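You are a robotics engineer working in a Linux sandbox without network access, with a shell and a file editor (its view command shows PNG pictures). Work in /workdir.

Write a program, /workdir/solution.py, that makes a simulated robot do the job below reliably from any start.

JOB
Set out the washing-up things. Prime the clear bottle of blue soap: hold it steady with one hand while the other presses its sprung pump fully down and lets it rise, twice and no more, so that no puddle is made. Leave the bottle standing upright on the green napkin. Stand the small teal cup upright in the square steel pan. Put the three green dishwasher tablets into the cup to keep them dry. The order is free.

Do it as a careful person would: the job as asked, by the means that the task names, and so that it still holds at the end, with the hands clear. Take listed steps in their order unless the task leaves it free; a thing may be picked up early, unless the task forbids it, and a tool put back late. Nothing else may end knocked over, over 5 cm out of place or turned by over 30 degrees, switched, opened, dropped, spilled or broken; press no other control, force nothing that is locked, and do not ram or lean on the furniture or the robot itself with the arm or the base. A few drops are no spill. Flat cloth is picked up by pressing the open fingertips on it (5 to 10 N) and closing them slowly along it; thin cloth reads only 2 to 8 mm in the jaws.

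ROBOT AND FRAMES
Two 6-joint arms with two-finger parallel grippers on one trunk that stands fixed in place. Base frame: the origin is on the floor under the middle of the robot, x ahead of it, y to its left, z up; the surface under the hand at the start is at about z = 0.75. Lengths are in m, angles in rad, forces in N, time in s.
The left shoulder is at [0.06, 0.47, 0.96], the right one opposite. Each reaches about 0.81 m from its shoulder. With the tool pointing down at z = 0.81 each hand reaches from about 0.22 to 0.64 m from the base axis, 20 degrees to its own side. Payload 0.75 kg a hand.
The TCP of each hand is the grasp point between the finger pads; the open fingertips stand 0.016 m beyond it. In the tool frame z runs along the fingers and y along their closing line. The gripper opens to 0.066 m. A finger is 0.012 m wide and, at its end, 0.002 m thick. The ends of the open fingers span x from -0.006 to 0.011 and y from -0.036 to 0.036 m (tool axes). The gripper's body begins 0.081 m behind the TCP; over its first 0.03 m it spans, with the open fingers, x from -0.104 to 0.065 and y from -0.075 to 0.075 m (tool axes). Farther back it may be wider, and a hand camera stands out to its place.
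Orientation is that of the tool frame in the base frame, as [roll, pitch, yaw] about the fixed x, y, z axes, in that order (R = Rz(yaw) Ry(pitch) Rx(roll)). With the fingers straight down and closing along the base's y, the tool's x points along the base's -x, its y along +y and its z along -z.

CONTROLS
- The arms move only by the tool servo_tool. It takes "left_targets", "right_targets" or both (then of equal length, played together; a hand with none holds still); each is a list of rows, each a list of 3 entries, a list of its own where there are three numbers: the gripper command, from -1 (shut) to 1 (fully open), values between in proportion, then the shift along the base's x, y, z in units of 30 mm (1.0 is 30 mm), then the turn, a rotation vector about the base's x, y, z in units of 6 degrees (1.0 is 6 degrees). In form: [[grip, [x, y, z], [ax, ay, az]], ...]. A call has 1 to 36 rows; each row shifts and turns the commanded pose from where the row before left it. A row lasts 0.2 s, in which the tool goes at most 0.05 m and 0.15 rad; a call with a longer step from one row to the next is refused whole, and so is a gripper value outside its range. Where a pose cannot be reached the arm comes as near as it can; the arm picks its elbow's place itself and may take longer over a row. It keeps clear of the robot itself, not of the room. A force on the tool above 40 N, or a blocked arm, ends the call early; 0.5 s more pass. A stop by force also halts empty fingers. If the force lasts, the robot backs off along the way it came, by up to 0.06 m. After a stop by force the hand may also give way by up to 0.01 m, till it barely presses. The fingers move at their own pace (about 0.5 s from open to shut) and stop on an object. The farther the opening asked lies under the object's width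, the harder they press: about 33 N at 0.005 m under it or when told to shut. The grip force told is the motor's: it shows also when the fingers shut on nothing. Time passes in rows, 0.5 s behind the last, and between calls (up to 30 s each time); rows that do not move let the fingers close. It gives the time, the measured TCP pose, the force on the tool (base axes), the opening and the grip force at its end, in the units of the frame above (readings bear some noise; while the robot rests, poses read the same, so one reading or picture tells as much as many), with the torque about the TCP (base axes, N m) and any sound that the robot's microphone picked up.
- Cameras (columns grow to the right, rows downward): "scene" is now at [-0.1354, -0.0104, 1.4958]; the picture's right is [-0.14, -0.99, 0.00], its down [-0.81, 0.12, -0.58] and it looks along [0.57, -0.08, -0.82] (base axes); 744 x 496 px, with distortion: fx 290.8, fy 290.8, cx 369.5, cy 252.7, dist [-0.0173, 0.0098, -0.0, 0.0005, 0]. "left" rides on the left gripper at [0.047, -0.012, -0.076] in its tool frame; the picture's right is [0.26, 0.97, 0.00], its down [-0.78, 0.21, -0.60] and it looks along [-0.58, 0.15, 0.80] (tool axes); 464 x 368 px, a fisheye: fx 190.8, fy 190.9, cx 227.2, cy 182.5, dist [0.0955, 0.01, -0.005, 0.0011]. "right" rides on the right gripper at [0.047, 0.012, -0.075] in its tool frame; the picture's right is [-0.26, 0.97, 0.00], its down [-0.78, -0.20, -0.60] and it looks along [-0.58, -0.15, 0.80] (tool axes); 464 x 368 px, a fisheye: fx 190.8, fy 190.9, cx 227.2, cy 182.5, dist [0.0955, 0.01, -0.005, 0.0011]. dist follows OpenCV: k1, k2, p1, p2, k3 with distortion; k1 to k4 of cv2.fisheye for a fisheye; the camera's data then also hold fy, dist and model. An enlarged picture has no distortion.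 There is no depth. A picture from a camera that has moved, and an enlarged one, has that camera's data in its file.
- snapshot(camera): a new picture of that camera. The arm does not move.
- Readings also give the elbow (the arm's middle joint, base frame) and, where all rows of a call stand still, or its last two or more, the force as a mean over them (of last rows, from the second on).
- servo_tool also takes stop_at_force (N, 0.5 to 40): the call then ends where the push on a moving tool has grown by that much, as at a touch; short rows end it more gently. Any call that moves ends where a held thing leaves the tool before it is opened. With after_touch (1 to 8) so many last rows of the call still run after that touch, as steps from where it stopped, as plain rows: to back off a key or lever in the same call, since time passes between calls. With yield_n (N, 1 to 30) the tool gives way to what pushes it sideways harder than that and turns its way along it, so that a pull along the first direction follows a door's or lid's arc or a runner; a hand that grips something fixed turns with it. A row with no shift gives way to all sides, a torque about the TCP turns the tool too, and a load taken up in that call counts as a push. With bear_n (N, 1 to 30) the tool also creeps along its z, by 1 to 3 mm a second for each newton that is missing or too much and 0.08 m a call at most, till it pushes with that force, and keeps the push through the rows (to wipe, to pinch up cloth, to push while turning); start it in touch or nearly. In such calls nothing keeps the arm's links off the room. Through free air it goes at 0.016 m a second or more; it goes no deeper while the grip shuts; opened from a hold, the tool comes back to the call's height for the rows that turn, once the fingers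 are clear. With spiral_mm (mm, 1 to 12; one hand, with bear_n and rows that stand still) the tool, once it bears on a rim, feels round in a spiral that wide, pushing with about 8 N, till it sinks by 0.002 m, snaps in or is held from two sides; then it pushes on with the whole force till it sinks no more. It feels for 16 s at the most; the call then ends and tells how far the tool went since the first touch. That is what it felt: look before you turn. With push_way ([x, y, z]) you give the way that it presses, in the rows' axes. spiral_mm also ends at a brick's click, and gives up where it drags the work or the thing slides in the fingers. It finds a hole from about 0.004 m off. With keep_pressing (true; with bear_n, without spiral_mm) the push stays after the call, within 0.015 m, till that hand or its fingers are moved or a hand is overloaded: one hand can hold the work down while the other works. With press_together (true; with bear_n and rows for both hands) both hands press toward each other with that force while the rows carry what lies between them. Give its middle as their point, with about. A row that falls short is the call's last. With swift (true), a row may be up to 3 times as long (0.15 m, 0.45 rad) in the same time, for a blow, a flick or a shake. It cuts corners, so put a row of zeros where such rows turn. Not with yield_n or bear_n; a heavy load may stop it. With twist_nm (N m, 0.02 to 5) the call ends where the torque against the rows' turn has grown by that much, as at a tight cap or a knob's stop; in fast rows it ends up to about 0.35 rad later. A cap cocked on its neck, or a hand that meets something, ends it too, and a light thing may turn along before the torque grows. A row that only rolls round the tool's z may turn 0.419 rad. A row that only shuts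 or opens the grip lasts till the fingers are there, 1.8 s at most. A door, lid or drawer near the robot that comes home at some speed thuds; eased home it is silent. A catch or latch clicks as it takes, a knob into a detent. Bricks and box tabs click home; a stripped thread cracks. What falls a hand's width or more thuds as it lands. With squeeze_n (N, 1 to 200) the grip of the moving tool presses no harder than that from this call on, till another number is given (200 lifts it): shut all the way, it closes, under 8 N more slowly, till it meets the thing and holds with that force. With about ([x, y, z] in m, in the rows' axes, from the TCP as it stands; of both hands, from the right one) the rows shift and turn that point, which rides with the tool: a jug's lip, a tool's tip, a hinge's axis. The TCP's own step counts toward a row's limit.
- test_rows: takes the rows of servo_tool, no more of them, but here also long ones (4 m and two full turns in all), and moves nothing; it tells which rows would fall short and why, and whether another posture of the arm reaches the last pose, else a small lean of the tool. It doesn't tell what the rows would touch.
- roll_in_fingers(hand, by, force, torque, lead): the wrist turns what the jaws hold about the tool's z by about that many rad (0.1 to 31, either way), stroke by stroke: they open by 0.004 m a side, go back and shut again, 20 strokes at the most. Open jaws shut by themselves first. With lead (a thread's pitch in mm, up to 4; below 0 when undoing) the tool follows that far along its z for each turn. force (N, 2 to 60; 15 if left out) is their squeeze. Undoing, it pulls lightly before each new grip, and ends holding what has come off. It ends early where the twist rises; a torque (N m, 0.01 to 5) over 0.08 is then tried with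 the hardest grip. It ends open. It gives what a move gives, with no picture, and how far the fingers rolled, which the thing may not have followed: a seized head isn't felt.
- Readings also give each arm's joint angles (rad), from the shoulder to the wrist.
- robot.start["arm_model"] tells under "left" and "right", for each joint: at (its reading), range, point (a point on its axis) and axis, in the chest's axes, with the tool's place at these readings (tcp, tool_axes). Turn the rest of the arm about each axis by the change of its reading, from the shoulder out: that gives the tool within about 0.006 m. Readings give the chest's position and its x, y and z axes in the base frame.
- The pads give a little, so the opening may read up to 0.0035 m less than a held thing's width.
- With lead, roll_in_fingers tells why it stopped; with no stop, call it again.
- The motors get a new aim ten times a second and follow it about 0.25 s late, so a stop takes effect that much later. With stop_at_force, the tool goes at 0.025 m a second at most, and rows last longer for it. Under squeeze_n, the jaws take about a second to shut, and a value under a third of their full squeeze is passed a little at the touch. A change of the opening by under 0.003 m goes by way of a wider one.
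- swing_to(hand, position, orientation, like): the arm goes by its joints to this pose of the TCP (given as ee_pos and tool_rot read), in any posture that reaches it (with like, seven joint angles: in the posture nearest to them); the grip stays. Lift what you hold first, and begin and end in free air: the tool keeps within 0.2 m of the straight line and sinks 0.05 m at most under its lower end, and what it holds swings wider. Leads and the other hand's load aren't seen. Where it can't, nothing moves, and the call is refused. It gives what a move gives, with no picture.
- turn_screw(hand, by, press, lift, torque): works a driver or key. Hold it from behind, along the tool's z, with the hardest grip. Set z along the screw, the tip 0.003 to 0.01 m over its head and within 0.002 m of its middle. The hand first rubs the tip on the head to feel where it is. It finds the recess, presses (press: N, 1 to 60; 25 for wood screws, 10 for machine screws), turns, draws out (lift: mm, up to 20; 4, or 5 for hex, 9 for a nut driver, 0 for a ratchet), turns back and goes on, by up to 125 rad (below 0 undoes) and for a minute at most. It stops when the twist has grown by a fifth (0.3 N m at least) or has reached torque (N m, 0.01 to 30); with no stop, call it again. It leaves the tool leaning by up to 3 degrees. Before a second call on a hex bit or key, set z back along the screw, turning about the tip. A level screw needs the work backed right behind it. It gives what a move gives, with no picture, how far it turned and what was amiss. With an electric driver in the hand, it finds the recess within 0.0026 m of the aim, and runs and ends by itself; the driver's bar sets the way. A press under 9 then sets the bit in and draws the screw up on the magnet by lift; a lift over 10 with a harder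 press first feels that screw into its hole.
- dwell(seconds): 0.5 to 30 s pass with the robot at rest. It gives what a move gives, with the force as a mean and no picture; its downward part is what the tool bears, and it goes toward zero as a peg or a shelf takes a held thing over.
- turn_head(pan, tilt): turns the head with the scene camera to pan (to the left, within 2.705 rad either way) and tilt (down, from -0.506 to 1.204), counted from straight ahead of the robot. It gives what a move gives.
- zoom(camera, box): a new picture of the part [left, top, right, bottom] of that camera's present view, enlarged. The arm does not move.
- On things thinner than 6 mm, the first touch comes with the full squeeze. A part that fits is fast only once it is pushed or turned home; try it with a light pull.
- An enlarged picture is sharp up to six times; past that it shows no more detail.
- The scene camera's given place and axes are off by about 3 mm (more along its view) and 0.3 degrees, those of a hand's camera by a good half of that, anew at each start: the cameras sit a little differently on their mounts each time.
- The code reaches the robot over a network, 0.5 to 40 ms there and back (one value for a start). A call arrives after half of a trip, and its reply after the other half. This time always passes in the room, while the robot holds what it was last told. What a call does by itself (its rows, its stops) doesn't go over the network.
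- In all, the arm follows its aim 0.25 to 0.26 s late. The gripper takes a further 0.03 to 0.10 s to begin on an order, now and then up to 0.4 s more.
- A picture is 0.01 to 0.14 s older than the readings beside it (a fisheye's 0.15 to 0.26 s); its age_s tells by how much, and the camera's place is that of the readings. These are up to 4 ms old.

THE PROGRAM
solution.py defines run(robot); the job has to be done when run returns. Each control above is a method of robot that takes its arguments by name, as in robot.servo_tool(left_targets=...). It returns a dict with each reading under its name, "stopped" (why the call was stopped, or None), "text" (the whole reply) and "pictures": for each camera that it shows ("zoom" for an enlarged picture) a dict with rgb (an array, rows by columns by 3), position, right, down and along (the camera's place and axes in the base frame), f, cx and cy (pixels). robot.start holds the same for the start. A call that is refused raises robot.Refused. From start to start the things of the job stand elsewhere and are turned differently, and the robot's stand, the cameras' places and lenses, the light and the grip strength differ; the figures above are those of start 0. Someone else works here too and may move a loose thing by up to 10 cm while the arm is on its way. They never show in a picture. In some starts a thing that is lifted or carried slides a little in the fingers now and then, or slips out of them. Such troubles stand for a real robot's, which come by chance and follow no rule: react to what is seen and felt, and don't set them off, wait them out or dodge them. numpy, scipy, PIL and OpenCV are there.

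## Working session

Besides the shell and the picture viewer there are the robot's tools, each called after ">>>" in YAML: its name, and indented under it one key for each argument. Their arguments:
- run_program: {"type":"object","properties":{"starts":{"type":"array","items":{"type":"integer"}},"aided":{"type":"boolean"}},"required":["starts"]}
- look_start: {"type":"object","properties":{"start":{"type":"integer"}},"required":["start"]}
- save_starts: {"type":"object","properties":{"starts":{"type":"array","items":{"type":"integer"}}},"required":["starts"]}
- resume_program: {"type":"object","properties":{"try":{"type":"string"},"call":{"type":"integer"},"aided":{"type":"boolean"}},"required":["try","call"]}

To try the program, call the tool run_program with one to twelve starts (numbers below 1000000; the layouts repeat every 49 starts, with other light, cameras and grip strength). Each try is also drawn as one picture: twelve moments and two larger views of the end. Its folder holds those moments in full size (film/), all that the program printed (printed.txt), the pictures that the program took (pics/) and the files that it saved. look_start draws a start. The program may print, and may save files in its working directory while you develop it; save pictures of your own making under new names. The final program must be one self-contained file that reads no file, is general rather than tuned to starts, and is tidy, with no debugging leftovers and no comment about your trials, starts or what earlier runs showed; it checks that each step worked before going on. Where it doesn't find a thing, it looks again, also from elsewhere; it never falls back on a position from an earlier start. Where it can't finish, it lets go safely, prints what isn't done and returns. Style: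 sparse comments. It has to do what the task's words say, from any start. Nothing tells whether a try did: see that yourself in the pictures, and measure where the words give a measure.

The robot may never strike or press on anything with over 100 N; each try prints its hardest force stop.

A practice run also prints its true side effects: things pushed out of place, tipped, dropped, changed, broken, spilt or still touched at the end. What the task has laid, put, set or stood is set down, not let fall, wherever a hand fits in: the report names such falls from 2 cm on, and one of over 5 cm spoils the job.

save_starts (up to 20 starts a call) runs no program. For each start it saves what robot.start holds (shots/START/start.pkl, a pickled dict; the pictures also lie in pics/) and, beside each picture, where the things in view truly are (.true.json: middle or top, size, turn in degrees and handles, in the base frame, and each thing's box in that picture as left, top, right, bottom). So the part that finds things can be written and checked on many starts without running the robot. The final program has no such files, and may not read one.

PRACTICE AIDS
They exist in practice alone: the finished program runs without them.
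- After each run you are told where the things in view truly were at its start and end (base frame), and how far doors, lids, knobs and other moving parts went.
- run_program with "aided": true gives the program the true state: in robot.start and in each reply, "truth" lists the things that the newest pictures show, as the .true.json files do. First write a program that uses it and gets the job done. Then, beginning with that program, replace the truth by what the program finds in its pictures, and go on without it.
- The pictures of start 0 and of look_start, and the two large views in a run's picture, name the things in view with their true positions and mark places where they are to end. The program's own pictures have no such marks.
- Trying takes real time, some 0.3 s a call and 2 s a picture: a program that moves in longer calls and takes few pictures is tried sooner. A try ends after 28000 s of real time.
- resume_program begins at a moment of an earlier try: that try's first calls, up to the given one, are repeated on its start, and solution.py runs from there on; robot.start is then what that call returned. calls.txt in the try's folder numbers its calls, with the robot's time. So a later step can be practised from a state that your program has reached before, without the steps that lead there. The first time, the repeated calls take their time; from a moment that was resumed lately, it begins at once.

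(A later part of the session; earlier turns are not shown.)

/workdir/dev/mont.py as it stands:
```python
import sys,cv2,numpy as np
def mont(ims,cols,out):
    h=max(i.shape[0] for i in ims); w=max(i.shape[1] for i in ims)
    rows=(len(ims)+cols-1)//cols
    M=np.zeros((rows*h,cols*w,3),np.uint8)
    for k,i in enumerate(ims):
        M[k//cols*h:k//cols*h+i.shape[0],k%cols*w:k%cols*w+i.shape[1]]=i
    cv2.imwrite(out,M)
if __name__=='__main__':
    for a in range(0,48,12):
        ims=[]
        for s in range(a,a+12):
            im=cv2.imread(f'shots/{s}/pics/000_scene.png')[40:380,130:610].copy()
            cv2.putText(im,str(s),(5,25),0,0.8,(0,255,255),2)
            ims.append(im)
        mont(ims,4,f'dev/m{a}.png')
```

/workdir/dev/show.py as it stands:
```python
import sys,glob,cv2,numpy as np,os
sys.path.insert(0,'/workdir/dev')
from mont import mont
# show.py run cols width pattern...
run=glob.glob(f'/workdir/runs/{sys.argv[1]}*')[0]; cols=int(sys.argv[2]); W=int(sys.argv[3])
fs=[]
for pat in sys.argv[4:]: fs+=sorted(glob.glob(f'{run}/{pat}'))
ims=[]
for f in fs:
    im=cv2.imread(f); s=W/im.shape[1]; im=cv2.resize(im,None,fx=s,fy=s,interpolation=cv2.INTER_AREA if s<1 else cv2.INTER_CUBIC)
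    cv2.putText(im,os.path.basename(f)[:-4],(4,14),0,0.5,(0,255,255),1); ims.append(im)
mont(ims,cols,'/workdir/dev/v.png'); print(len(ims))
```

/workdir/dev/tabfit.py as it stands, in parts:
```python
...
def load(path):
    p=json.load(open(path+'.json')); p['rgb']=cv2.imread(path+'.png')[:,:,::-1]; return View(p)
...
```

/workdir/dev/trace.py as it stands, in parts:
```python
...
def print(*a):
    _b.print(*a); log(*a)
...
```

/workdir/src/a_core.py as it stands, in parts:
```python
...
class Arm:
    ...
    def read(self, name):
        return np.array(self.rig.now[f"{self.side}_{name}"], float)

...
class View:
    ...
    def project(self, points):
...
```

>>> run_program:
  starts: [200,201,202,203,204,205,206,207,208,209,210,211]
  aided: true

```text
start 200: the program ran to its end; ended at 3 s after 4 calls; force stops 0; side effects: none; picture: runs/023_start200/film.png
truly, at the start (base frame, m): hand soap bottle middle [0.47, -0.032, 0.828], turned -51.0 degrees; hand soap pump middle [0.467, -0.035, 0.928], slid to -0.0 (shut 0.0, open 0.013); green napkin middle [0.52, -0.26, 0.75], its own corners [[0.647, -0.091, 0.75], [0.35, -0.133, 0.75], [0.392, -0.43, 0.75], [0.689, -0.388, 0.75]], 100% lying open; brush cup middle [0.4, 0.25, 0.788], turned 180.0 degrees; cakepan top [0.55, 0.14, 0.754], turned 180.0 degrees; dishwasher tablet middle [0.415, 0.129, 0.758], turned -78.0 degrees; dishwasher tablet middle [0.248, 0.19, 0.758], turned -55.0 degrees; dishwasher tablet middle [0.354, -0.022, 0.758], turned 134.0 degrees; bunch of keys middle [0.4, -0.28, 0.754], turned -150.0 degrees; cake pan middle [0.55, 0.14, 0.772], turned 180.0 degrees
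truly, at the end (base frame, m): hand soap bottle middle [0.47, -0.032, 0.828], turned -51.0 degrees; hand soap pump middle [0.467, -0.035, 0.928], slid to -0.0 (shut 0.0, open 0.013); green napkin middle [0.52, -0.26, 0.75], its own corners [[0.647, -0.091, 0.75], [0.35, -0.133, 0.75], [0.392, -0.43, 0.75], [0.689, -0.388, 0.75]], 100% lying open; brush cup middle [0.4, 0.25, 0.788], turned 180.0 degrees; cakepan top [0.55, 0.14, 0.754], turned 180.0 degrees; dishwasher tablet middle [0.415, 0.129, 0.758], turned -78.0 degrees; dishwasher tablet middle [0.248, 0.19, 0.758], turned -55.0 degrees; dishwasher tablet middle [0.354, -0.022, 0.758], turned 134.0 degrees; bunch of keys middle [0.4, -0.28, 0.754], turned -150.0 degrees
truly, parts that move: hand soap pump slides from 0 (shut) to 13 (open) mm: -0 at the start, -0 to -0 on the way, -0 at the end

start 201: the program ran to its end; ended at 3 s after 4 calls; force stops 0; side effects: none; picture: runs/023_start201/film.png
truly, at the start (base frame, m): hand soap bottle middle [0.399, 0.015, 0.828], turned -96.0 degrees; hand soap pump middle [0.395, 0.015, 0.928], slid to -0.0 (shut 0.0, open 0.013); green napkin middle [0.52, -0.21, 0.75], its own corners [[0.647, -0.041, 0.75], [0.35, -0.083, 0.75], [0.392, -0.379, 0.75], [0.689, -0.338, 0.75]], 100% lying open; brush cup middle [0.4, 0.3, 0.788], turned 180.0 degrees; cakepan top [0.55, 0.19, 0.754], turned -180.0 degrees; dishwasher tablet middle [0.279, 0.187, 0.758], turned 17.0 degrees; dishwasher tablet middle [0.29, 0.023, 0.758], turned 107.0 degrees; dishwasher tablet middle [0.413, 0.09, 0.758], turned -170.0 degrees
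truly, at the end (base frame, m): hand soap bottle middle [0.399, 0.015, 0.828], turned -96.0 degrees; hand soap pump middle [0.395, 0.015, 0.928], slid to -0.0 (shut 0.0, open 0.013); green napkin middle [0.52, -0.21, 0.75], its own corners [[0.647, -0.041, 0.75], [0.35, -0.083, 0.75], [0.392, -0.379, 0.75], [0.689, -0.338, 0.75]], 100% lying open; brush cup middle [0.4, 0.3, 0.788], turned 180.0 degrees; cakepan top [0.55, 0.19, 0.754], turned -180.0 degrees; dishwasher tablet middle [0.279, 0.187, 0.758], turned 17.0 degrees; dishwasher tablet middle [0.29, 0.023, 0.758], turned 107.0 degrees; dishwasher tablet middle [0.413, 0.09, 0.758], turned -170.0 degrees; bunch of keys middle [0.4, -0.23, 0.754], turned -150.0 degrees
truly, parts that move: hand soap pump slides from 0 (shut) to 13 (open) mm: -0 at the start, -0 to -0 on the way, -0 at the end

start 202: the program ran to its end; ended at 3 s after 4 calls; force stops 0; side effects: none; picture: runs/023_start202/film.png
truly, at the start (base frame, m): hand soap bottle middle [0.425, 0.062, 0.828], turned 179.0 degrees; hand soap pump middle [0.425, 0.066, 0.928], slid to -0.0 (shut 0.0, open 0.013); green napkin middle [0.57, -0.21, 0.75], its own corners [[0.697, -0.041, 0.75], [0.4, -0.083, 0.75], [0.442, -0.38, 0.75], [0.739, -0.338, 0.75]], 100% lying open; brush cup middle [0.45, 0.3, 0.788], turned 180.0 degrees; cakepan top [0.6, 0.19, 0.754], turned 180.0 degrees; dishwasher tablet middle [0.358, 0.191, 0.758], turned 137.0 degrees; dishwasher tablet middle [0.341, 0.091, 0.758], turned -57.0 degrees; dishwasher tablet middle [0.565, 0.052, 0.758], turned -157.0 degrees; bunch of keys middle [0.45, -0.23, 0.754], turned -150.0 degrees; cake pan middle [0.6, 0.19, 0.772], turned 180.0 degrees
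truly, at the end (base frame, m): hand soap bottle middle [0.425, 0.062, 0.828], turned 179.0 degrees; hand soap pump middle [0.425, 0.066, 0.928], slid to -0.0 (shut 0.0, open 0.013); green napkin middle [0.57, -0.21, 0.75], its own corners [[0.697, -0.041, 0.75], [0.4, -0.083, 0.75], [0.442, -0.38, 0.75], [0.739, -0.338, 0.75]], 100% lying open; brush cup middle [0.45, 0.3, 0.788], turned 180.0 degrees; cakepan top [0.6, 0.19, 0.754], turned 180.0 degrees; dishwasher tablet middle [0.358, 0.191, 0.758], turned 137.0 degrees; dishwasher tablet middle [0.341, 0.091, 0.758], turned -57.0 degrees; dishwasher tablet middle [0.565, 0.052, 0.758], turned -157.0 degrees; bunch of keys middle [0.45, -0.23, 0.754], turned -150.0 degrees
truly, parts that move: hand soap pump slides from 0 (shut) to 13 (open) mm: -0 at the start, -0 to -0 on the way, -0 at the end

start 203: the program ran to its end; ended at 3 s after 4 calls; force stops 0; side effects: none; picture: runs/023_start203/film.png
truly, at the start (base frame, m): hand soap bottle middle [0.483, -0.078, 0.828], turned -4.0 degrees; hand soap pump middle [0.483, -0.082, 0.928], slid to -0.0 (shut 0.0, open 0.013); green napkin middle [0.519, -0.31, 0.75], its own corners [[0.647, -0.141, 0.75], [0.35, -0.183, 0.75], [0.392, -0.48, 0.75], [0.689, -0.438, 0.75]], 100% lying open; brush cup middle [0.4, 0.2, 0.788], turned 180.0 degrees; cakepan top [0.55, 0.09, 0.754], turned 180.0 degrees; dishwasher tablet middle [0.305, 0.084, 0.758], turned -133.0 degrees; dishwasher tablet middle [0.415, 0.028, 0.758], turned 96.0 degrees; dishwasher tablet middle [0.365, -0.047, 0.758], turned -116.0 degrees; bunch of keys middle [0.4, -0.33, 0.754], turned -150.0 degrees; cake pan middle [0.55, 0.09, 0.772], turned 180.0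 degrees
truly, at the end (base frame, m): hand soap bottle middle [0.483, -0.078, 0.828], turned -4.0 degrees; hand soap pump middle [0.483, -0.082, 0.928], slid to -0.0 (shut 0.0, open 0.013); green napkin middle [0.519, -0.31, 0.75], its own corners [[0.647, -0.141, 0.75], [0.35, -0.183, 0.75], [0.392, -0.48, 0.75], [0.689, -0.438, 0.75]], 100% lying open; brush cup middle [0.4, 0.2, 0.788], turned 180.0 degrees; cakepan top [0.55, 0.09, 0.754], turned 180.0 degrees; dishwasher tablet middle [0.305, 0.084, 0.758], turned -133.0 degrees; dishwasher tablet middle [0.415, 0.028, 0.758], turned 96.0 degrees; dishwasher tablet middle [0.365, -0.047, 0.758], turned -116.0 degrees; bunch of keys middle [0.4, -0.33, 0.754], turned -150.0 degrees
truly, parts that move: hand soap pump slides from 0 (shut) to 13 (open) mm: -0 at the start, -0 to -0 on the way, -0 at the end

start 204: the program ran to its end; ended at 3 s after 4 calls; force stops 0; side effects: none; picture: runs/023_start204/film.png
truly, at the start (base frame, m): hand soap bottle middle [0.487, -0.03, 0.828], turned 36.0 degrees; hand soap pump middle [0.489, -0.033, 0.928], slid to -0.0 (shut 0.0, open 0.013); green napkin middle [0.52, -0.26, 0.75], its own corners [[0.647, -0.091, 0.75], [0.35, -0.133, 0.75], [0.392, -0.43, 0.75], [0.689, -0.388, 0.75]], 100% lying open; brush cup middle [0.4, 0.25, 0.788], turned 180.0 degrees; cakepan top [0.55, 0.14, 0.754], turned 180.0 degrees; dishwasher tablet middle [0.408, 0.12, 0.758], turned 76.0 degrees; dishwasher tablet middle [0.365, 0.03, 0.758], turned 171.0 degrees; dishwasher tablet middle [0.357, -0.02, 0.758], turned 148.0 degrees; bunch of keys middle [0.4, -0.28, 0.754], turned -150.0 degrees; cake pan middle [0.55, 0.14, 0.772], turned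 180.0 degrees
truly, at the end (base frame, m): hand soap bottle middle [0.487, -0.03, 0.828], turned 36.0 degrees; hand soap pump middle [0.489, -0.033, 0.928], slid to -0.0 (shut 0.0, open 0.013); green napkin middle [0.52, -0.26, 0.75], its own corners [[0.647, -0.091, 0.75], [0.35, -0.133, 0.75], [0.392, -0.43, 0.75], [0.689, -0.388, 0.75]], 100% lying open; brush cup middle [0.4, 0.25, 0.788], turned 180.0 degrees; cakepan top [0.55, 0.14, 0.754], turned 180.0 degrees; dishwasher tablet middle [0.408, 0.12, 0.758], turned 76.0 degrees; dishwasher tablet middle [0.365, 0.03, 0.758], turned 171.0 degrees; dishwasher tablet middle [0.357, -0.02, 0.758], turned 148.0 degrees; bunch of keys middle [0.4, -0.28, 0.754], turned -150.0 degrees
truly, parts that move: hand soap pump slides from 0 (shut) to 13 (open) mm: -0 at the start, -0 to -0 on the way, -0 at the end

start 205: the program ran to its end; ended at 3 s after 4 calls; force stops 0; side effects: none; picture: runs/023_start205/film.png
truly, at the start (base frame, m): hand soap bottle middle [0.461, -0.039, 0.828], turned -84.0 degrees; hand soap pump middle [0.457, -0.039, 0.928], slid to -0.0 (shut 0.0, open 0.013); green napkin middle [0.57, -0.26, 0.75], its own corners [[0.697, -0.091, 0.75], [0.4, -0.133, 0.75], [0.442, -0.429, 0.75], [0.739, -0.388, 0.75]], 100% lying open; brush cup middle [0.45, 0.25, 0.788], turned 180.0 degrees; cakepan top [0.6, 0.14, 0.754], turned -180.0 degrees; dishwasher tablet middle [0.434, 0.141, 0.758], turned 46.0 degrees; dishwasher tablet middle [0.346, -0.038, 0.758], turned -76.0 degrees; dishwasher tablet middle [0.38, 0.052, 0.758], turned 163.0 degrees
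truly, at the end (base frame, m): hand soap bottle middle [0.461, -0.039, 0.828], turned -84.0 degrees; hand soap pump middle [0.457, -0.039, 0.928], slid to -0.0 (shut 0.0, open 0.013); green napkin middle [0.57, -0.26, 0.75], its own corners [[0.697, -0.091, 0.75], [0.4, -0.133, 0.75], [0.442, -0.429, 0.75], [0.739, -0.388, 0.75]], 100% lying open; brush cup middle [0.45, 0.25, 0.788], turned 180.0 degrees; cakepan top [0.6, 0.14, 0.754], turned -180.0 degrees; dishwasher tablet middle [0.434, 0.141, 0.758], turned 46.0 degrees; dishwasher tablet middle [0.346, -0.038, 0.758], turned -76.0 degrees; dishwasher tablet middle [0.38, 0.052, 0.758], turned 163.0 degrees; bunch of keys middle [0.45, -0.28, 0.754], turned -150.0 degrees
truly, parts that move: hand soap pump slides from 0 (shut) to 13 (open) mm: -0 at the start, -0 to -0 on the way, -0 at the end

start 206: the program ran to its end; ended at 3 s after 4 calls; force stops 0; side effects: none; picture: runs/023_start206/film.png
truly, at the start (base frame, m): hand soap bottle middle [0.476, -0.089, 0.828], turned 19.0 degrees; hand soap pump middle [0.477, -0.093, 0.928], slid to -0.0 (shut 0.0, open 0.013); green napkin middle [0.569, -0.31, 0.75], its own corners [[0.697, -0.141, 0.75], [0.4, -0.183, 0.75], [0.442, -0.48, 0.75], [0.739, -0.438, 0.75]], 100% lying open; brush cup middle [0.45, 0.2, 0.788], turned 180.0 degrees; cakepan top [0.6, 0.09, 0.754], turned 180.0 degrees; dishwasher tablet middle [0.354, 0.078, 0.758], turned 8.0 degrees; dishwasher tablet middle [0.313, 0.139, 0.758], turned 85.0 degrees; dishwasher tablet middle [0.377, 0.006, 0.758], turned 148.0 degrees; bunch of keys middle [0.45, -0.33, 0.754], turned -150.0 degrees
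truly, at the end (base frame, m): hand soap bottle middle [0.476, -0.089, 0.828], turned 19.0 degrees; hand soap pump middle [0.477, -0.093, 0.928], slid to -0.0 (shut 0.0, open 0.013); green napkin middle [0.569, -0.31, 0.75], its own corners [[0.697, -0.141, 0.75], [0.4, -0.183, 0.75], [0.442, -0.48, 0.75], [0.739, -0.438, 0.75]], 100% lying open; brush cup middle [0.45, 0.2, 0.788], turned 180.0 degrees; cakepan top [0.6, 0.09, 0.754], turned 180.0 degrees; dishwasher tablet middle [0.354, 0.078, 0.758], turned 8.0 degrees; dishwasher tablet middle [0.313, 0.139, 0.758], turned 85.0 degrees; dishwasher tablet middle [0.377, 0.006, 0.758], turned 148.0 degrees; bunch of keys middle [0.45, -0.33, 0.754], turned -150.0 degrees
truly, parts that move: hand soap pump slides from 0 (shut) to 13 (open) mm: -0 at the start, -0 to -0 on the way, -0 at the end

start 207: the program ran to its end; ended at 3 s after 4 calls; force stops 0; side effects: none; picture: runs/023_start207/film.png
truly, at the start (base frame, m): hand soap bottle middle [0.585, 0.024, 0.828], turned 84.0 degrees; hand soap pump middle [0.589, 0.023, 0.928], slid to -0.0 (shut 0.0, open 0.013); green napkin middle [0.52, -0.21, 0.75], its own corners [[0.647, -0.041, 0.75], [0.35, -0.083, 0.75], [0.392, -0.38, 0.75], [0.689, -0.338, 0.75]], 100% lying open; brush cup middle [0.4, 0.3, 0.788], turned 180.0 degrees; cakepan top [0.55, 0.19, 0.754], turned 180.0 degrees; dishwasher tablet middle [0.311, 0.179, 0.758], turned -110.0 degrees; dishwasher tablet middle [0.326, 0.015, 0.758], turned 101.0 degrees; dishwasher tablet middle [0.418, 0.061, 0.758], turned -72.0 degrees; cake pan middle [0.55, 0.19, 0.772], turned 180.0 degrees
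truly, at the end (base frame, m): hand soap bottle middle [0.585, 0.024, 0.828], turned 84.0 degrees; hand soap pump middle [0.589, 0.023, 0.928], slid to -0.0 (shut 0.0, open 0.013); green napkin middle [0.52, -0.21, 0.75], its own corners [[0.647, -0.041, 0.75], [0.35, -0.083, 0.75], [0.392, -0.38, 0.75], [0.689, -0.338, 0.75]], 100% lying open; brush cup middle [0.4, 0.3, 0.788], turned 180.0 degrees; cakepan top [0.55, 0.19, 0.754], turned 180.0 degrees; dishwasher tablet middle [0.311, 0.179, 0.758], turned -110.0 degrees; dishwasher tablet middle [0.326, 0.015, 0.758], turned 101.0 degrees; dishwasher tablet middle [0.418, 0.061, 0.758], turned -72.0 degrees; bunch of keys middle [0.4, -0.23, 0.754], turned -150.0 degrees
truly, parts that move: hand soap pump slides from 0 (shut) to 13 (open) mm: -0 at the start, -0 to -0 on the way, -0 at the end

start 208: the program ran to its end; ended at 3 s after 4 calls; force stops 0; side effects: none; picture: runs/023_start208/film.png
truly, at the start (base frame, m): hand soap bottle middle [0.5, -0.05, 0.828], turned 180.0 degrees; hand soap pump middle [0.5, -0.046, 0.928], slid to -0.0 (shut 0.0, open 0.013); green napkin middle [0.57, -0.26, 0.75], its own corners [[0.697, -0.091, 0.75], [0.4, -0.133, 0.75], [0.442, -0.43, 0.75], [0.739, -0.388, 0.75]], 100% lying open; brush cup middle [0.45, 0.25, 0.788], turned 180.0 degrees; cakepan top [0.6, 0.14, 0.754], turned 180.0 degrees; dishwasher tablet middle [0.314, 0.108, 0.758], turned 16.0 degrees; dishwasher tablet middle [0.287, 0.014, 0.758], turned 132.0 degrees; dishwasher tablet middle [0.414, 0.017, 0.758], turned 170.0 degrees; bunch of keys middle [0.45, -0.28, 0.754], turned -150.0 degrees
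truly, at the end (base frame, m): hand soap bottle middle [0.5, -0.05, 0.828], turned 180.0 degrees; hand soap pump middle [0.5, -0.046, 0.928], slid to -0.0 (shut 0.0, open 0.013); green napkin middle [0.57, -0.26, 0.75], its own corners [[0.697, -0.091, 0.75], [0.4, -0.133, 0.75], [0.442, -0.43, 0.75], [0.739, -0.388, 0.75]], 100% lying open; brush cup middle [0.45, 0.25, 0.788], turned 180.0 degrees; cakepan top [0.6, 0.14, 0.754], turned 180.0 degrees; dishwasher tablet middle [0.314, 0.108, 0.758], turned 16.0 degrees; dishwasher tablet middle [0.287, 0.014, 0.758], turned 132.0 degrees; dishwasher tablet middle [0.414, 0.017, 0.758], turned 170.0 degrees; bunch of keys middle [0.45, -0.28, 0.754], turned -150.0 degrees
truly, parts that move: hand soap pump slides from 0 (shut) to 13 (open) mm: -0 at the start, -0 to -0 on the way, -0 at the end

start 209: the program ran to its end; ended at 4 s after 4 calls; force stops 0; side effects: none; picture: runs/023_start209/film.png
truly, at the start (base frame, m): hand soap bottle middle [0.5, 0.0, 0.828], turned 180.0 degrees; hand soap pump middle [0.5, 0.004, 0.928], slid to -0.0 (shut 0.0, open 0.013); green napkin middle [0.57, -0.21, 0.75], its own corners [[0.697, -0.041, 0.75], [0.4, -0.083, 0.75], [0.442, -0.379, 0.75], [0.739, -0.338, 0.75]], 100% lying open; brush cup middle [0.45, 0.3, 0.788], turned 180.0 degrees; cakepan top [0.6, 0.19, 0.754], turned -180.0 degrees; dishwasher tablet middle [0.419, 0.112, 0.758], turned 170.0 degrees; dishwasher tablet middle [0.318, 0.052, 0.758], turned 35.0 degrees; dishwasher tablet middle [0.353, 0.116, 0.758], turned 93.0 degrees; bunch of keys middle [0.45, -0.23, 0.754], turned -150.0 degrees
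truly, at the end (base frame, m): hand soap bottle middle [0.5, 0.0, 0.828], turned 180.0 degrees; hand soap pump middle [0.5, 0.004, 0.928], slid to -0.0 (shut 0.0, open 0.013); green napkin middle [0.57, -0.21, 0.75], its own corners [[0.697, -0.041, 0.75], [0.4, -0.083, 0.75], [0.442, -0.379, 0.75], [0.739, -0.338, 0.75]], 100% lying open; brush cup middle [0.45, 0.3, 0.788], turned 180.0 degrees; cakepan top [0.6, 0.19, 0.754], turned -180.0 degrees; dishwasher tablet middle [0.419, 0.112, 0.758], turned 170.0 degrees; dishwasher tablet middle [0.318, 0.052, 0.758], turned 35.0 degrees; dishwasher tablet middle [0.353, 0.116, 0.758], turned 93.0 degrees; bunch of keys middle [0.45, -0.23, 0.754], turned -150.0 degrees
truly, parts that move: hand soap pump slides from 0 (shut) to 13 (open) mm: -0 at the start, -0 to -0 on the way, -0 at the end

start 210: the program ran to its end; ended at 3 s after 4 calls; force stops 0; side effects: none; picture: runs/023_start210/film.png
truly, at the start (base frame, m): hand soap bottle middle [0.476, -0.044, 0.828], turned 7.0 degrees; hand soap pump middle [0.476, -0.048, 0.928], slid to -0.0 (shut 0.0, open 0.013); green napkin middle [0.57, -0.26, 0.75], its own corners [[0.697, -0.091, 0.75], [0.4, -0.133, 0.75], [0.442, -0.429, 0.75], [0.739, -0.388, 0.75]], 100% lying open; brush cup middle [0.45, 0.25, 0.788], turned 180.0 degrees; cakepan top [0.6, 0.14, 0.754], turned -180.0 degrees; dishwasher tablet middle [0.393, 0.127, 0.758], turned -110.0 degrees; dishwasher tablet middle [0.34, -0.042, 0.758], turned 36.0 degrees; dishwasher tablet middle [0.339, 0.088, 0.758], turned 138.0 degrees; bunch of keys middle [0.45, -0.28, 0.754], turned -150.0 degrees
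truly, at the end (base frame, m): hand soap bottle middle [0.476, -0.044, 0.828], turned 7.0 degrees; hand soap pump middle [0.476, -0.048, 0.928], slid to -0.0 (shut 0.0, open 0.013); green napkin middle [0.57, -0.26, 0.75], its own corners [[0.697, -0.091, 0.75], [0.4, -0.133, 0.75], [0.442, -0.429, 0.75], [0.739, -0.388, 0.75]], 100% lying open; brush cup middle [0.45, 0.25, 0.788], turned 180.0 degrees; cakepan top [0.6, 0.14, 0.754], turned -180.0 degrees; dishwasher tablet middle [0.393, 0.127, 0.758], turned -110.0 degrees; dishwasher tablet middle [0.34, -0.042, 0.758], turned 36.0 degrees; dishwasher tablet middle [0.339, 0.088, 0.758], turned 138.0 degrees; bunch of keys middle [0.45, -0.28, 0.754], turned -150.0 degrees
truly, parts that move: hand soap pump slides from 0 (shut) to 13 (open) mm: -0 at the start, -0 to -0 on the way, -0 at the end

start 211: the program ran to its end; ended at 3 s after 4 calls; force stops 0; side effects: none; picture: runs/023_start211/film.png
truly, at the start (base frame, m): hand soap bottle middle [0.559, -0.034, 0.828], turned -167.0 degrees; hand soap pump middle [0.558, -0.03, 0.928], slid to -0.0 (shut 0.0, open 0.013); green napkin middle [0.52, -0.26, 0.75], its own corners [[0.647, -0.091, 0.75], [0.35, -0.133, 0.75], [0.392, -0.429, 0.75], [0.689, -0.388, 0.75]], 100% lying open; brush cup middle [0.4, 0.25, 0.788], turned 180.0 degrees; cakepan top [0.55, 0.14, 0.754], turned -180.0 degrees; dishwasher tablet middle [0.337, 0.07, 0.758], turned -171.0 degrees; dishwasher tablet middle [0.287, 0.011, 0.758], turned -82.0 degrees; dishwasher tablet middle [0.363, -0.012, 0.758], turned -176.0 degrees; cake pan middle [0.55, 0.14, 0.772], turned -180.0 degrees
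truly, at the end (base frame, m): hand soap bottle middle [0.559, -0.034, 0.828], turned -167.0 degrees; hand soap pump middle [0.558, -0.03, 0.928], slid to -0.0 (shut 0.0, open 0.013); green napkin middle [0.52, -0.26, 0.75], its own corners [[0.647, -0.091, 0.75], [0.35, -0.133, 0.75], [0.392, -0.429, 0.75], [0.689, -0.388, 0.75]], 100% lying open; brush cup middle [0.4, 0.25, 0.788], turned 180.0 degrees; cakepan top [0.55, 0.14, 0.754], turned -180.0 degrees; dishwasher tablet middle [0.337, 0.07, 0.758], turned -171.0 degrees; dishwasher tablet middle [0.287, 0.011, 0.758], turned -82.0 degrees; dishwasher tablet middle [0.363, -0.012, 0.758], turned -176.0 degrees; bunch of keys middle [0.4, -0.28, 0.754], turned -150.0 degrees
truly, parts that move: hand soap pump slides from 0 (shut) to 13 (open) mm: -0 at the start, -0 to -0 on the way, -0 at the end
```

```bash
cd /workdir && cat > dev/surv.py <<'EOF'
import pickle,glob,cv2,numpy as np,sys
sys.path.insert(0,'/workdir/dev')
from mont import mont
ims=[]
for f in sorted(glob.glob(f'/workdir/runs/{sys.argv[1]}*/s*.pkl'))[int(sys.argv[2]):int(sys.argv[3])]:
    p,t=pickle.load(open(f,'rb')); im=np.ascontiguousarray(np.asarray(p['rgb'])[:,:,::-1])
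    cv2.putText(im,f[14:-4],(4,14),0,0.5,(0,255,255),1); ims.append(im)
mont(ims,2 if len(ims)>1 else 1,'/workdir/dev/v.png')
EOF
python dev/surv.py 023 0 6
```

```text
(no output)
```

View /workdir/dev/v.png

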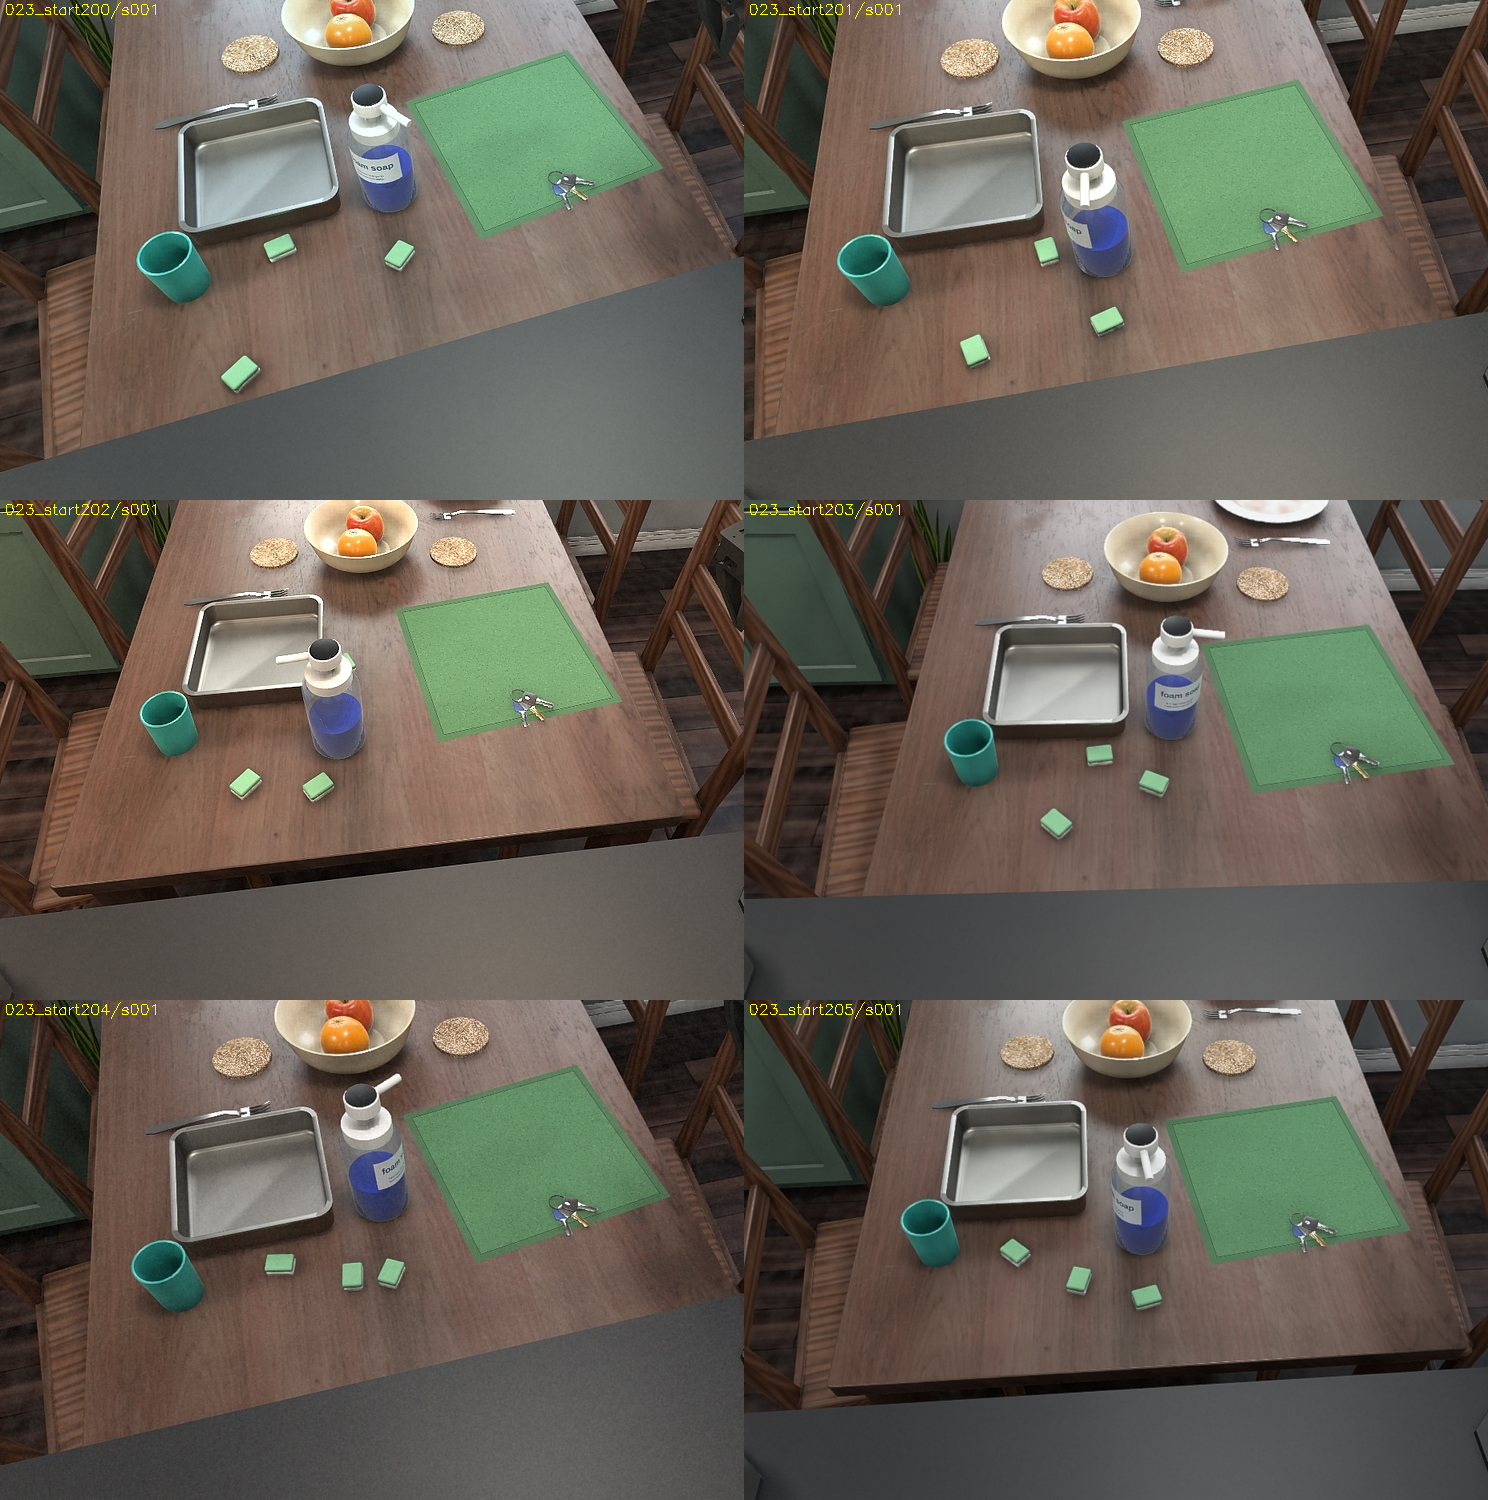

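```bash
cd /workdir && ls runs/020_start0/*.jpg | tr '\n' ' ' | sed 's#runs/020_start0/##g'; python dev/show.py 020 4 370 'd03[0-7]*.jpg'
```

```text
d002_bot.jpg d003_bot.jpg d004_bot.jpg d005_bot.jpg d007_bot.jpg d008_bot.jpg d009_bot.jpg d010_bot.jpg d011_bot.jpg d012_bot.jpg d013_bot.jpg d014_bot.jpg Traceback (most recent call last):
  File "/workdir/dev/show.py", line 12, in <module>
    mont(ims,cols,'/workdir/dev/v.png'); print(len(ims))
    ~~~~^^^^^^^^^^^^^^^^^^^^^^^^^^^^^^^
  File "/workdir/dev/mont.py", line 3, in mont
    h=max(i.shape[0] for i in ims); w=max(i.shape[1] for i in ims)
ValueError: max() iterable argument is empty
```

View /workdir/dev/v.png

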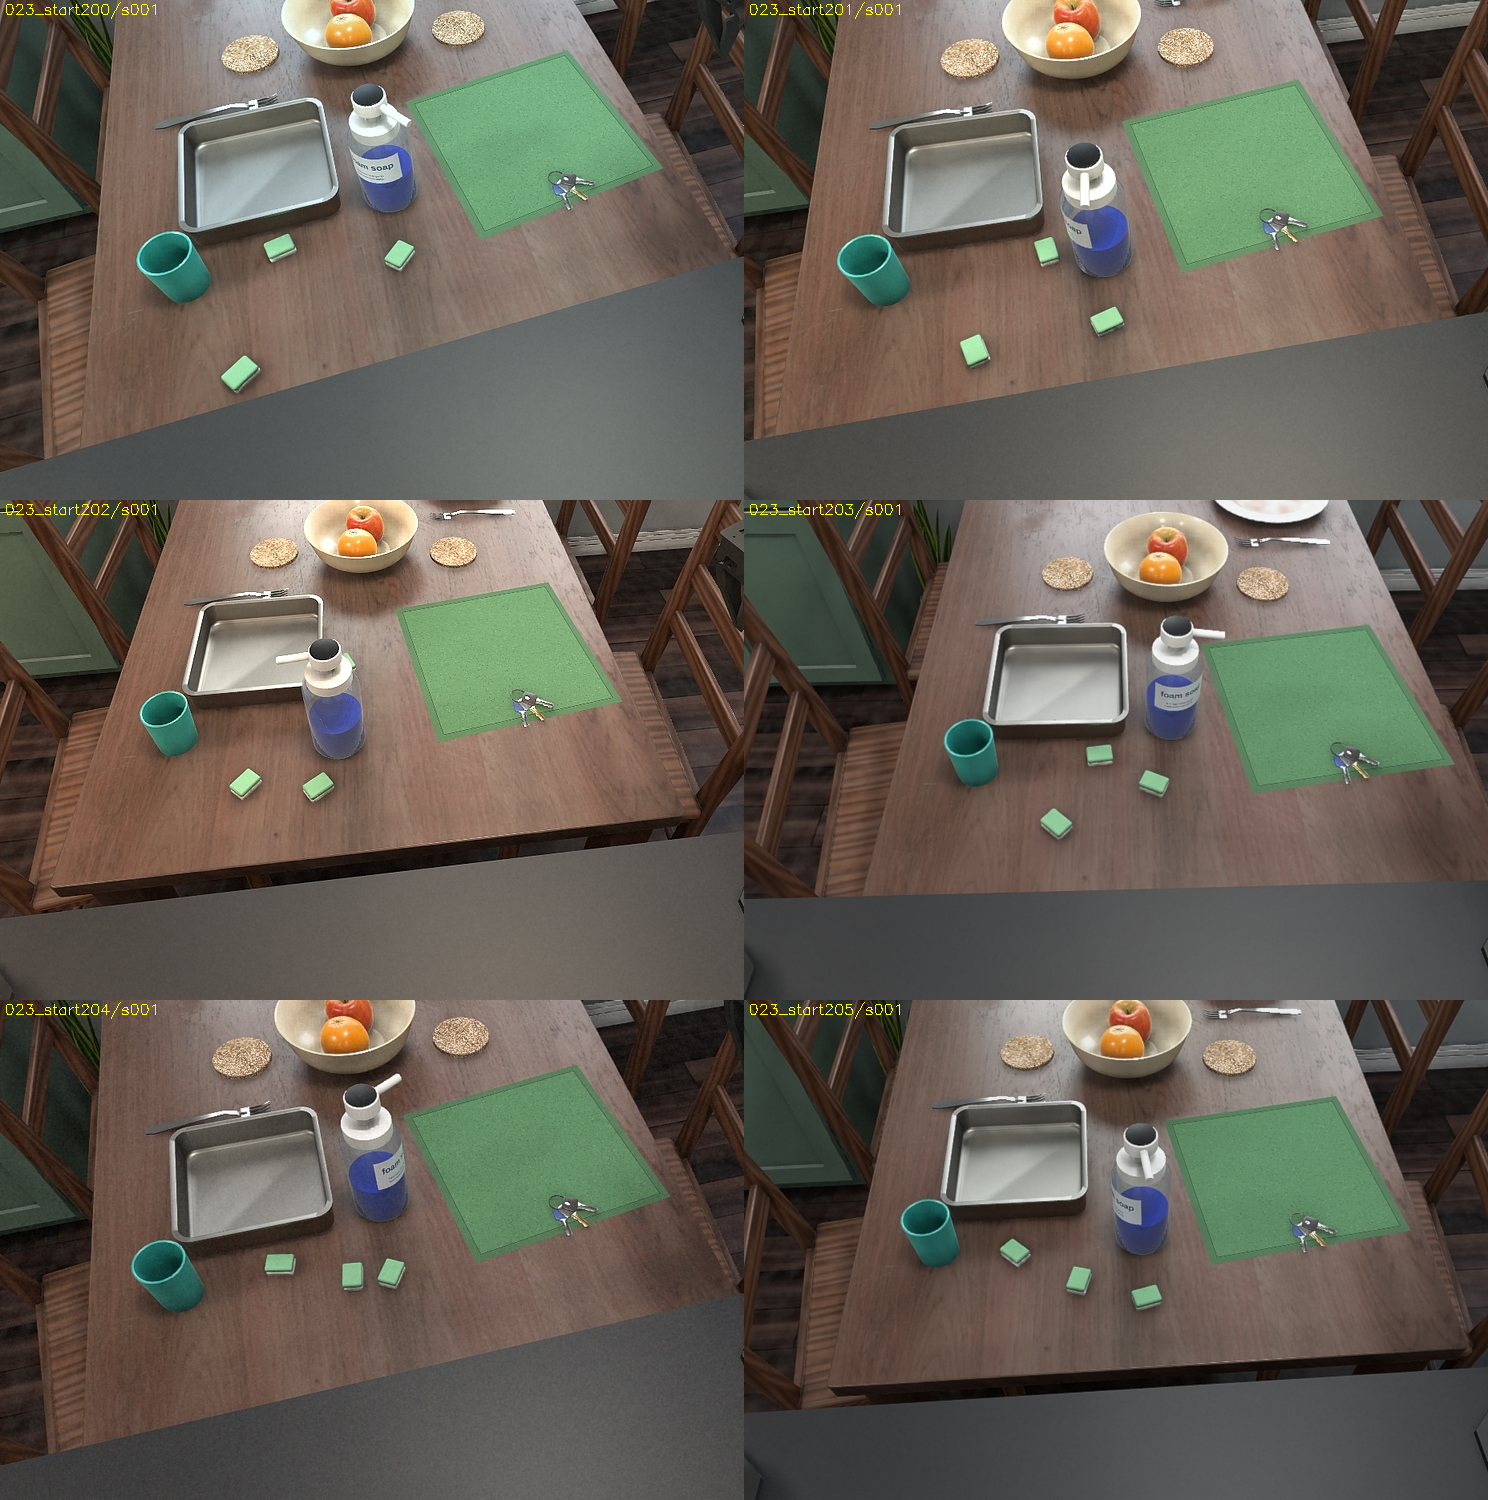

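```bash
cd /workdir && ls runs/*/*tab*.jpg | head -30 | tr '\n' ' '; r=$(ls -d runs/*/ | while read d; do ls $d*tab*.jpg >/dev/null 2>&1 && echo $d; done | tail -1); echo $r; python - <<EOF
import glob,cv2,sys
sys.path.insert(0,'dev')
from mont import mont
fs=sorted(glob.glob('$r*tab*.jpg'))[:8]
mont([cv2.resize(cv2.imread(f),(330,300)) for f in fs],4,'dev/v.png')
EOF
```

```text
runs/018_start0/d018_tab.jpg runs/018_start0/d019_tab.jpg runs/018_start0/d020_tab.jpg runs/018_start0/d026_tab.jpg runs/018_start0/d027_tab.jpg runs/018_start0/d028_tab.jpg runs/018_start0/d029_tab.jpg runs/018_start0/d030_tab.jpg runs/018_start0/d031_tab.jpg runs/018_start0/d035_tab.jpg runs/018_start0/d036_tab.jpg runs/018_start0/d037_tab.jpg runs/021_start101/d016_tab.jpg runs/021_start101/d017_tab.jpg runs/021_start101/d018_tab.jpg runs/021_start101/d019_tab.jpg runs/021_start101/d025_tab.jpg runs/021_start101/d027_tab.jpg runs/021_start101/d029_tab.jpg runs/021_start101/d031_tab.jpg runs/021_start101/d033_tab.jpg runs/021_start101/d035_tab.jpg runs/021_start101/d037_tab.jpg runs/021_start101/d039_tab.jpg runs/021_start101/d041_tab.jpg runs/021_start101/d043_tab.jpg runs/021_start101/d045_tab.jpg runs/021_start101/d047_tab.jpg runs/021_start101/d049_tab.jpg runs/021_start101/d051_tab.jpg runs/021_start103/
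```

View /workdir/dev/v.png

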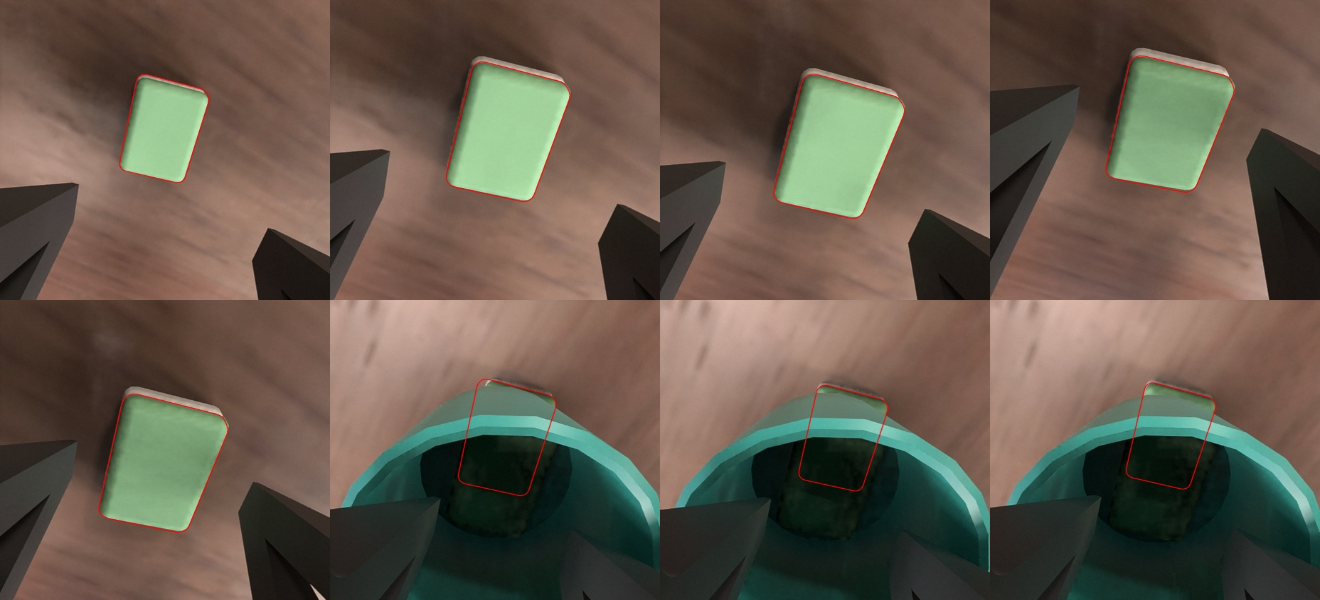

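```bash
cd /workdir && cat > dev/colstat.py <<'EOF'
import pickle,glob,json,numpy as np,cv2
exec(open('/workdir/src/a_core.py').read())
data=[]
for d in sorted(glob.glob('/workdir/shots/*')):
    s=pickle.load(open(d+'/start.pkl','rb')); data.append((s['pictures']['scene'],json.load(open(d+'/pics/000_scene.true.json'))['things']))
for f in sorted(glob.glob('/workdir/runs/*/s001.pkl')): data.append(pickle.load(open(f,'rb')))
S={k:[] for k in 'tablet napkin cup blue pan table collar'.split()}
for pic,T in data:
    v=View(pic)
    def px(p):
        u=np.round(v.project(np.array(p,float))[0]).astype(int); return v.rgb[u[1]-1:u[1]+2,u[0]-1:u[0]+2].mean((0,1))
    for t in T:
        n=t['name']
        if n=='dishwasher tablet' and 'box' in t and t['centre'][0]<0.44: S['tablet'].append(px([*t['centre'][:2],0.766]))
        if n=='green napkin': S['napkin'].append(px(np.add(t['centre'],[-0.1,0.07,0])))
        if n=='brush cup': S['cup'].append(px(np.add(t['centre'],[-0.025,-0.012,0]))); S['table'].append(px([t['centre'][0]-0.09,t['centre'][1]+0.04,0.75]))
        if n=='hand soap bottle': S['blue'].append(px(np.add(t['centre'],[-0.036,0,-0.065])))
        if n=='cakepan': S['pan'].append(px(t['top']))
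np.set_printoptions(precision=2,suppress=True,linewidth=200)
for k,a in S.items():
    if not a: continue
    a=np.array(a); r,g,b=a.T; tot=r+g+b+30
    print(k,len(a))
    for nm,x in dict(r=r,g=g,b=b,green=2*(2*g-r-b)/tot,gr=(g-r)/tot,gb=(g-b)/tot,blue=2*(b-np.maximum(r,g))/tot,teal=(g+b-2*r)/tot).items():
        print('   ',nm,np.percentile(x,[0,3,10,50,90,97,100]))
EOF
python dev/colstat.py
```

```text
tablet 145
    r [123.67 129.02 144.18 166.33 195.84 205.29 231.22]
    g [170.44 180.87 195.71 224.78 251.18 254.82 255.  ]
    b [128.22 137.92 152.   176.67 206.42 220.18 236.22]
    green [0.13 0.2  0.26 0.36 0.39 0.4  0.42]
    gr [0.03 0.06 0.07 0.1  0.11 0.11 0.13]
    gb [0.02 0.04 0.06 0.08 0.09 0.1  0.11]
    blue [-0.21 -0.2  -0.19 -0.16 -0.12 -0.08 -0.05]
    teal [0.01 0.06 0.08 0.11 0.14 0.16 0.18]
napkin 73
    r [ 82.22  96.57 105.91 123.33 137.31 148.65 162.56]
    g [137.56 140.4  148.82 175.22 192.62 204.09 216.67]
    b [ 96.11 103.12 109.93 131.56 144.93 152.38 161.67]
    green [0.36 0.39 0.4  0.42 0.45 0.46 0.49]
    gr [0.08 0.09 0.1  0.11 0.13 0.13 0.16]
    gb [0.08 0.08 0.09 0.1  0.11 0.12 0.12]
    blue [-0.24 -0.23 -0.22 -0.2  -0.17 -0.17 -0.16]
    teal [0.06 0.08 0.09 0.13 0.17 0.18 0.23]
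cup 73
    r [27.   31.96 37.76 43.89 52.31 55.13 58.89]
    g [ 76.67  86.64  91.58 110.   127.56 130.52 135.22]
    b [ 68.89  77.72  84.29 101.89 117.31 125.16 127.44]
    green [0.47 0.48 0.49 0.51 0.54 0.56 0.58]
    gr [0.21 0.21 0.22 0.23 0.24 0.24 0.26]
    gb [-0.01  0.01  0.01  0.03  0.04  0.05  0.06]
    blue [-0.12 -0.11 -0.09 -0.06 -0.03 -0.02  0.02]
    teal [0.37 0.38 0.4  0.43 0.46 0.47 0.53]
blue 73
    r [45.67 50.87 61.62 74.67 87.96 92.69 94.78]
    g [53.11 56.68 65.2  75.89 86.62 90.65 96.33]
    b [ 72.44  80.16  84.78 102.44 112.56 127.12 132.44]
    green [-0.29 -0.25 -0.23 -0.17 -0.12 -0.1  -0.06]
    gr [-0.04 -0.03 -0.02  0.01  0.02  0.03  0.05]
    gb [-0.17 -0.14 -0.13 -0.09 -0.04 -0.03 -0.01]
    blue [-0.05 -0.    0.04  0.19  0.26  0.29  0.35]
    teal [-0.06 -0.03  0.    0.12  0.17  0.18  0.28]
pan 73
    r [ 43.11 108.18 168.98 196.   224.24 242.09 244.44]
    g [ 39.56 104.4  169.33 197.22 228.96 241.56 243.11]
    b [ 35.56 101.44 159.02 193.33 226.96 237.87 241.67]
    green [-0.04 -0.02 -0.    0.02  0.04  0.05  0.08]
    gr [-0.04 -0.02 -0.01  0.    0.02  0.03  0.04]
    gb [-0.02 -0.02 -0.01  0.01  0.02  0.02  0.03]
    blue [-0.13 -0.06 -0.05 -0.02  0.03  0.04  0.04]
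    teal [-0.1  -0.04 -0.03 -0.    0.05  0.07  0.09]
table 73
    r [ 71.78  81.09  91.2  107.89 125.16 133.11 152.78]
    g [ 52.22  64.29  69.36  79.89  92.47 102.03 106.89]
    b [44.33 54.03 57.   68.56 79.62 85.65 91.44]
    green [-0.17 -0.15 -0.13 -0.11 -0.09 -0.08 -0.03]
    gr [-0.13 -0.12 -0.11 -0.1  -0.08 -0.07 -0.04]
    gb [0.02 0.03 0.03 0.04 0.05 0.06 0.06]
    blue [-0.36 -0.35 -0.32 -0.28 -0.22 -0.2  -0.12]
    teal [-0.31 -0.29 -0.27 -0.23 -0.19 -0.18 -0.1 ]
```

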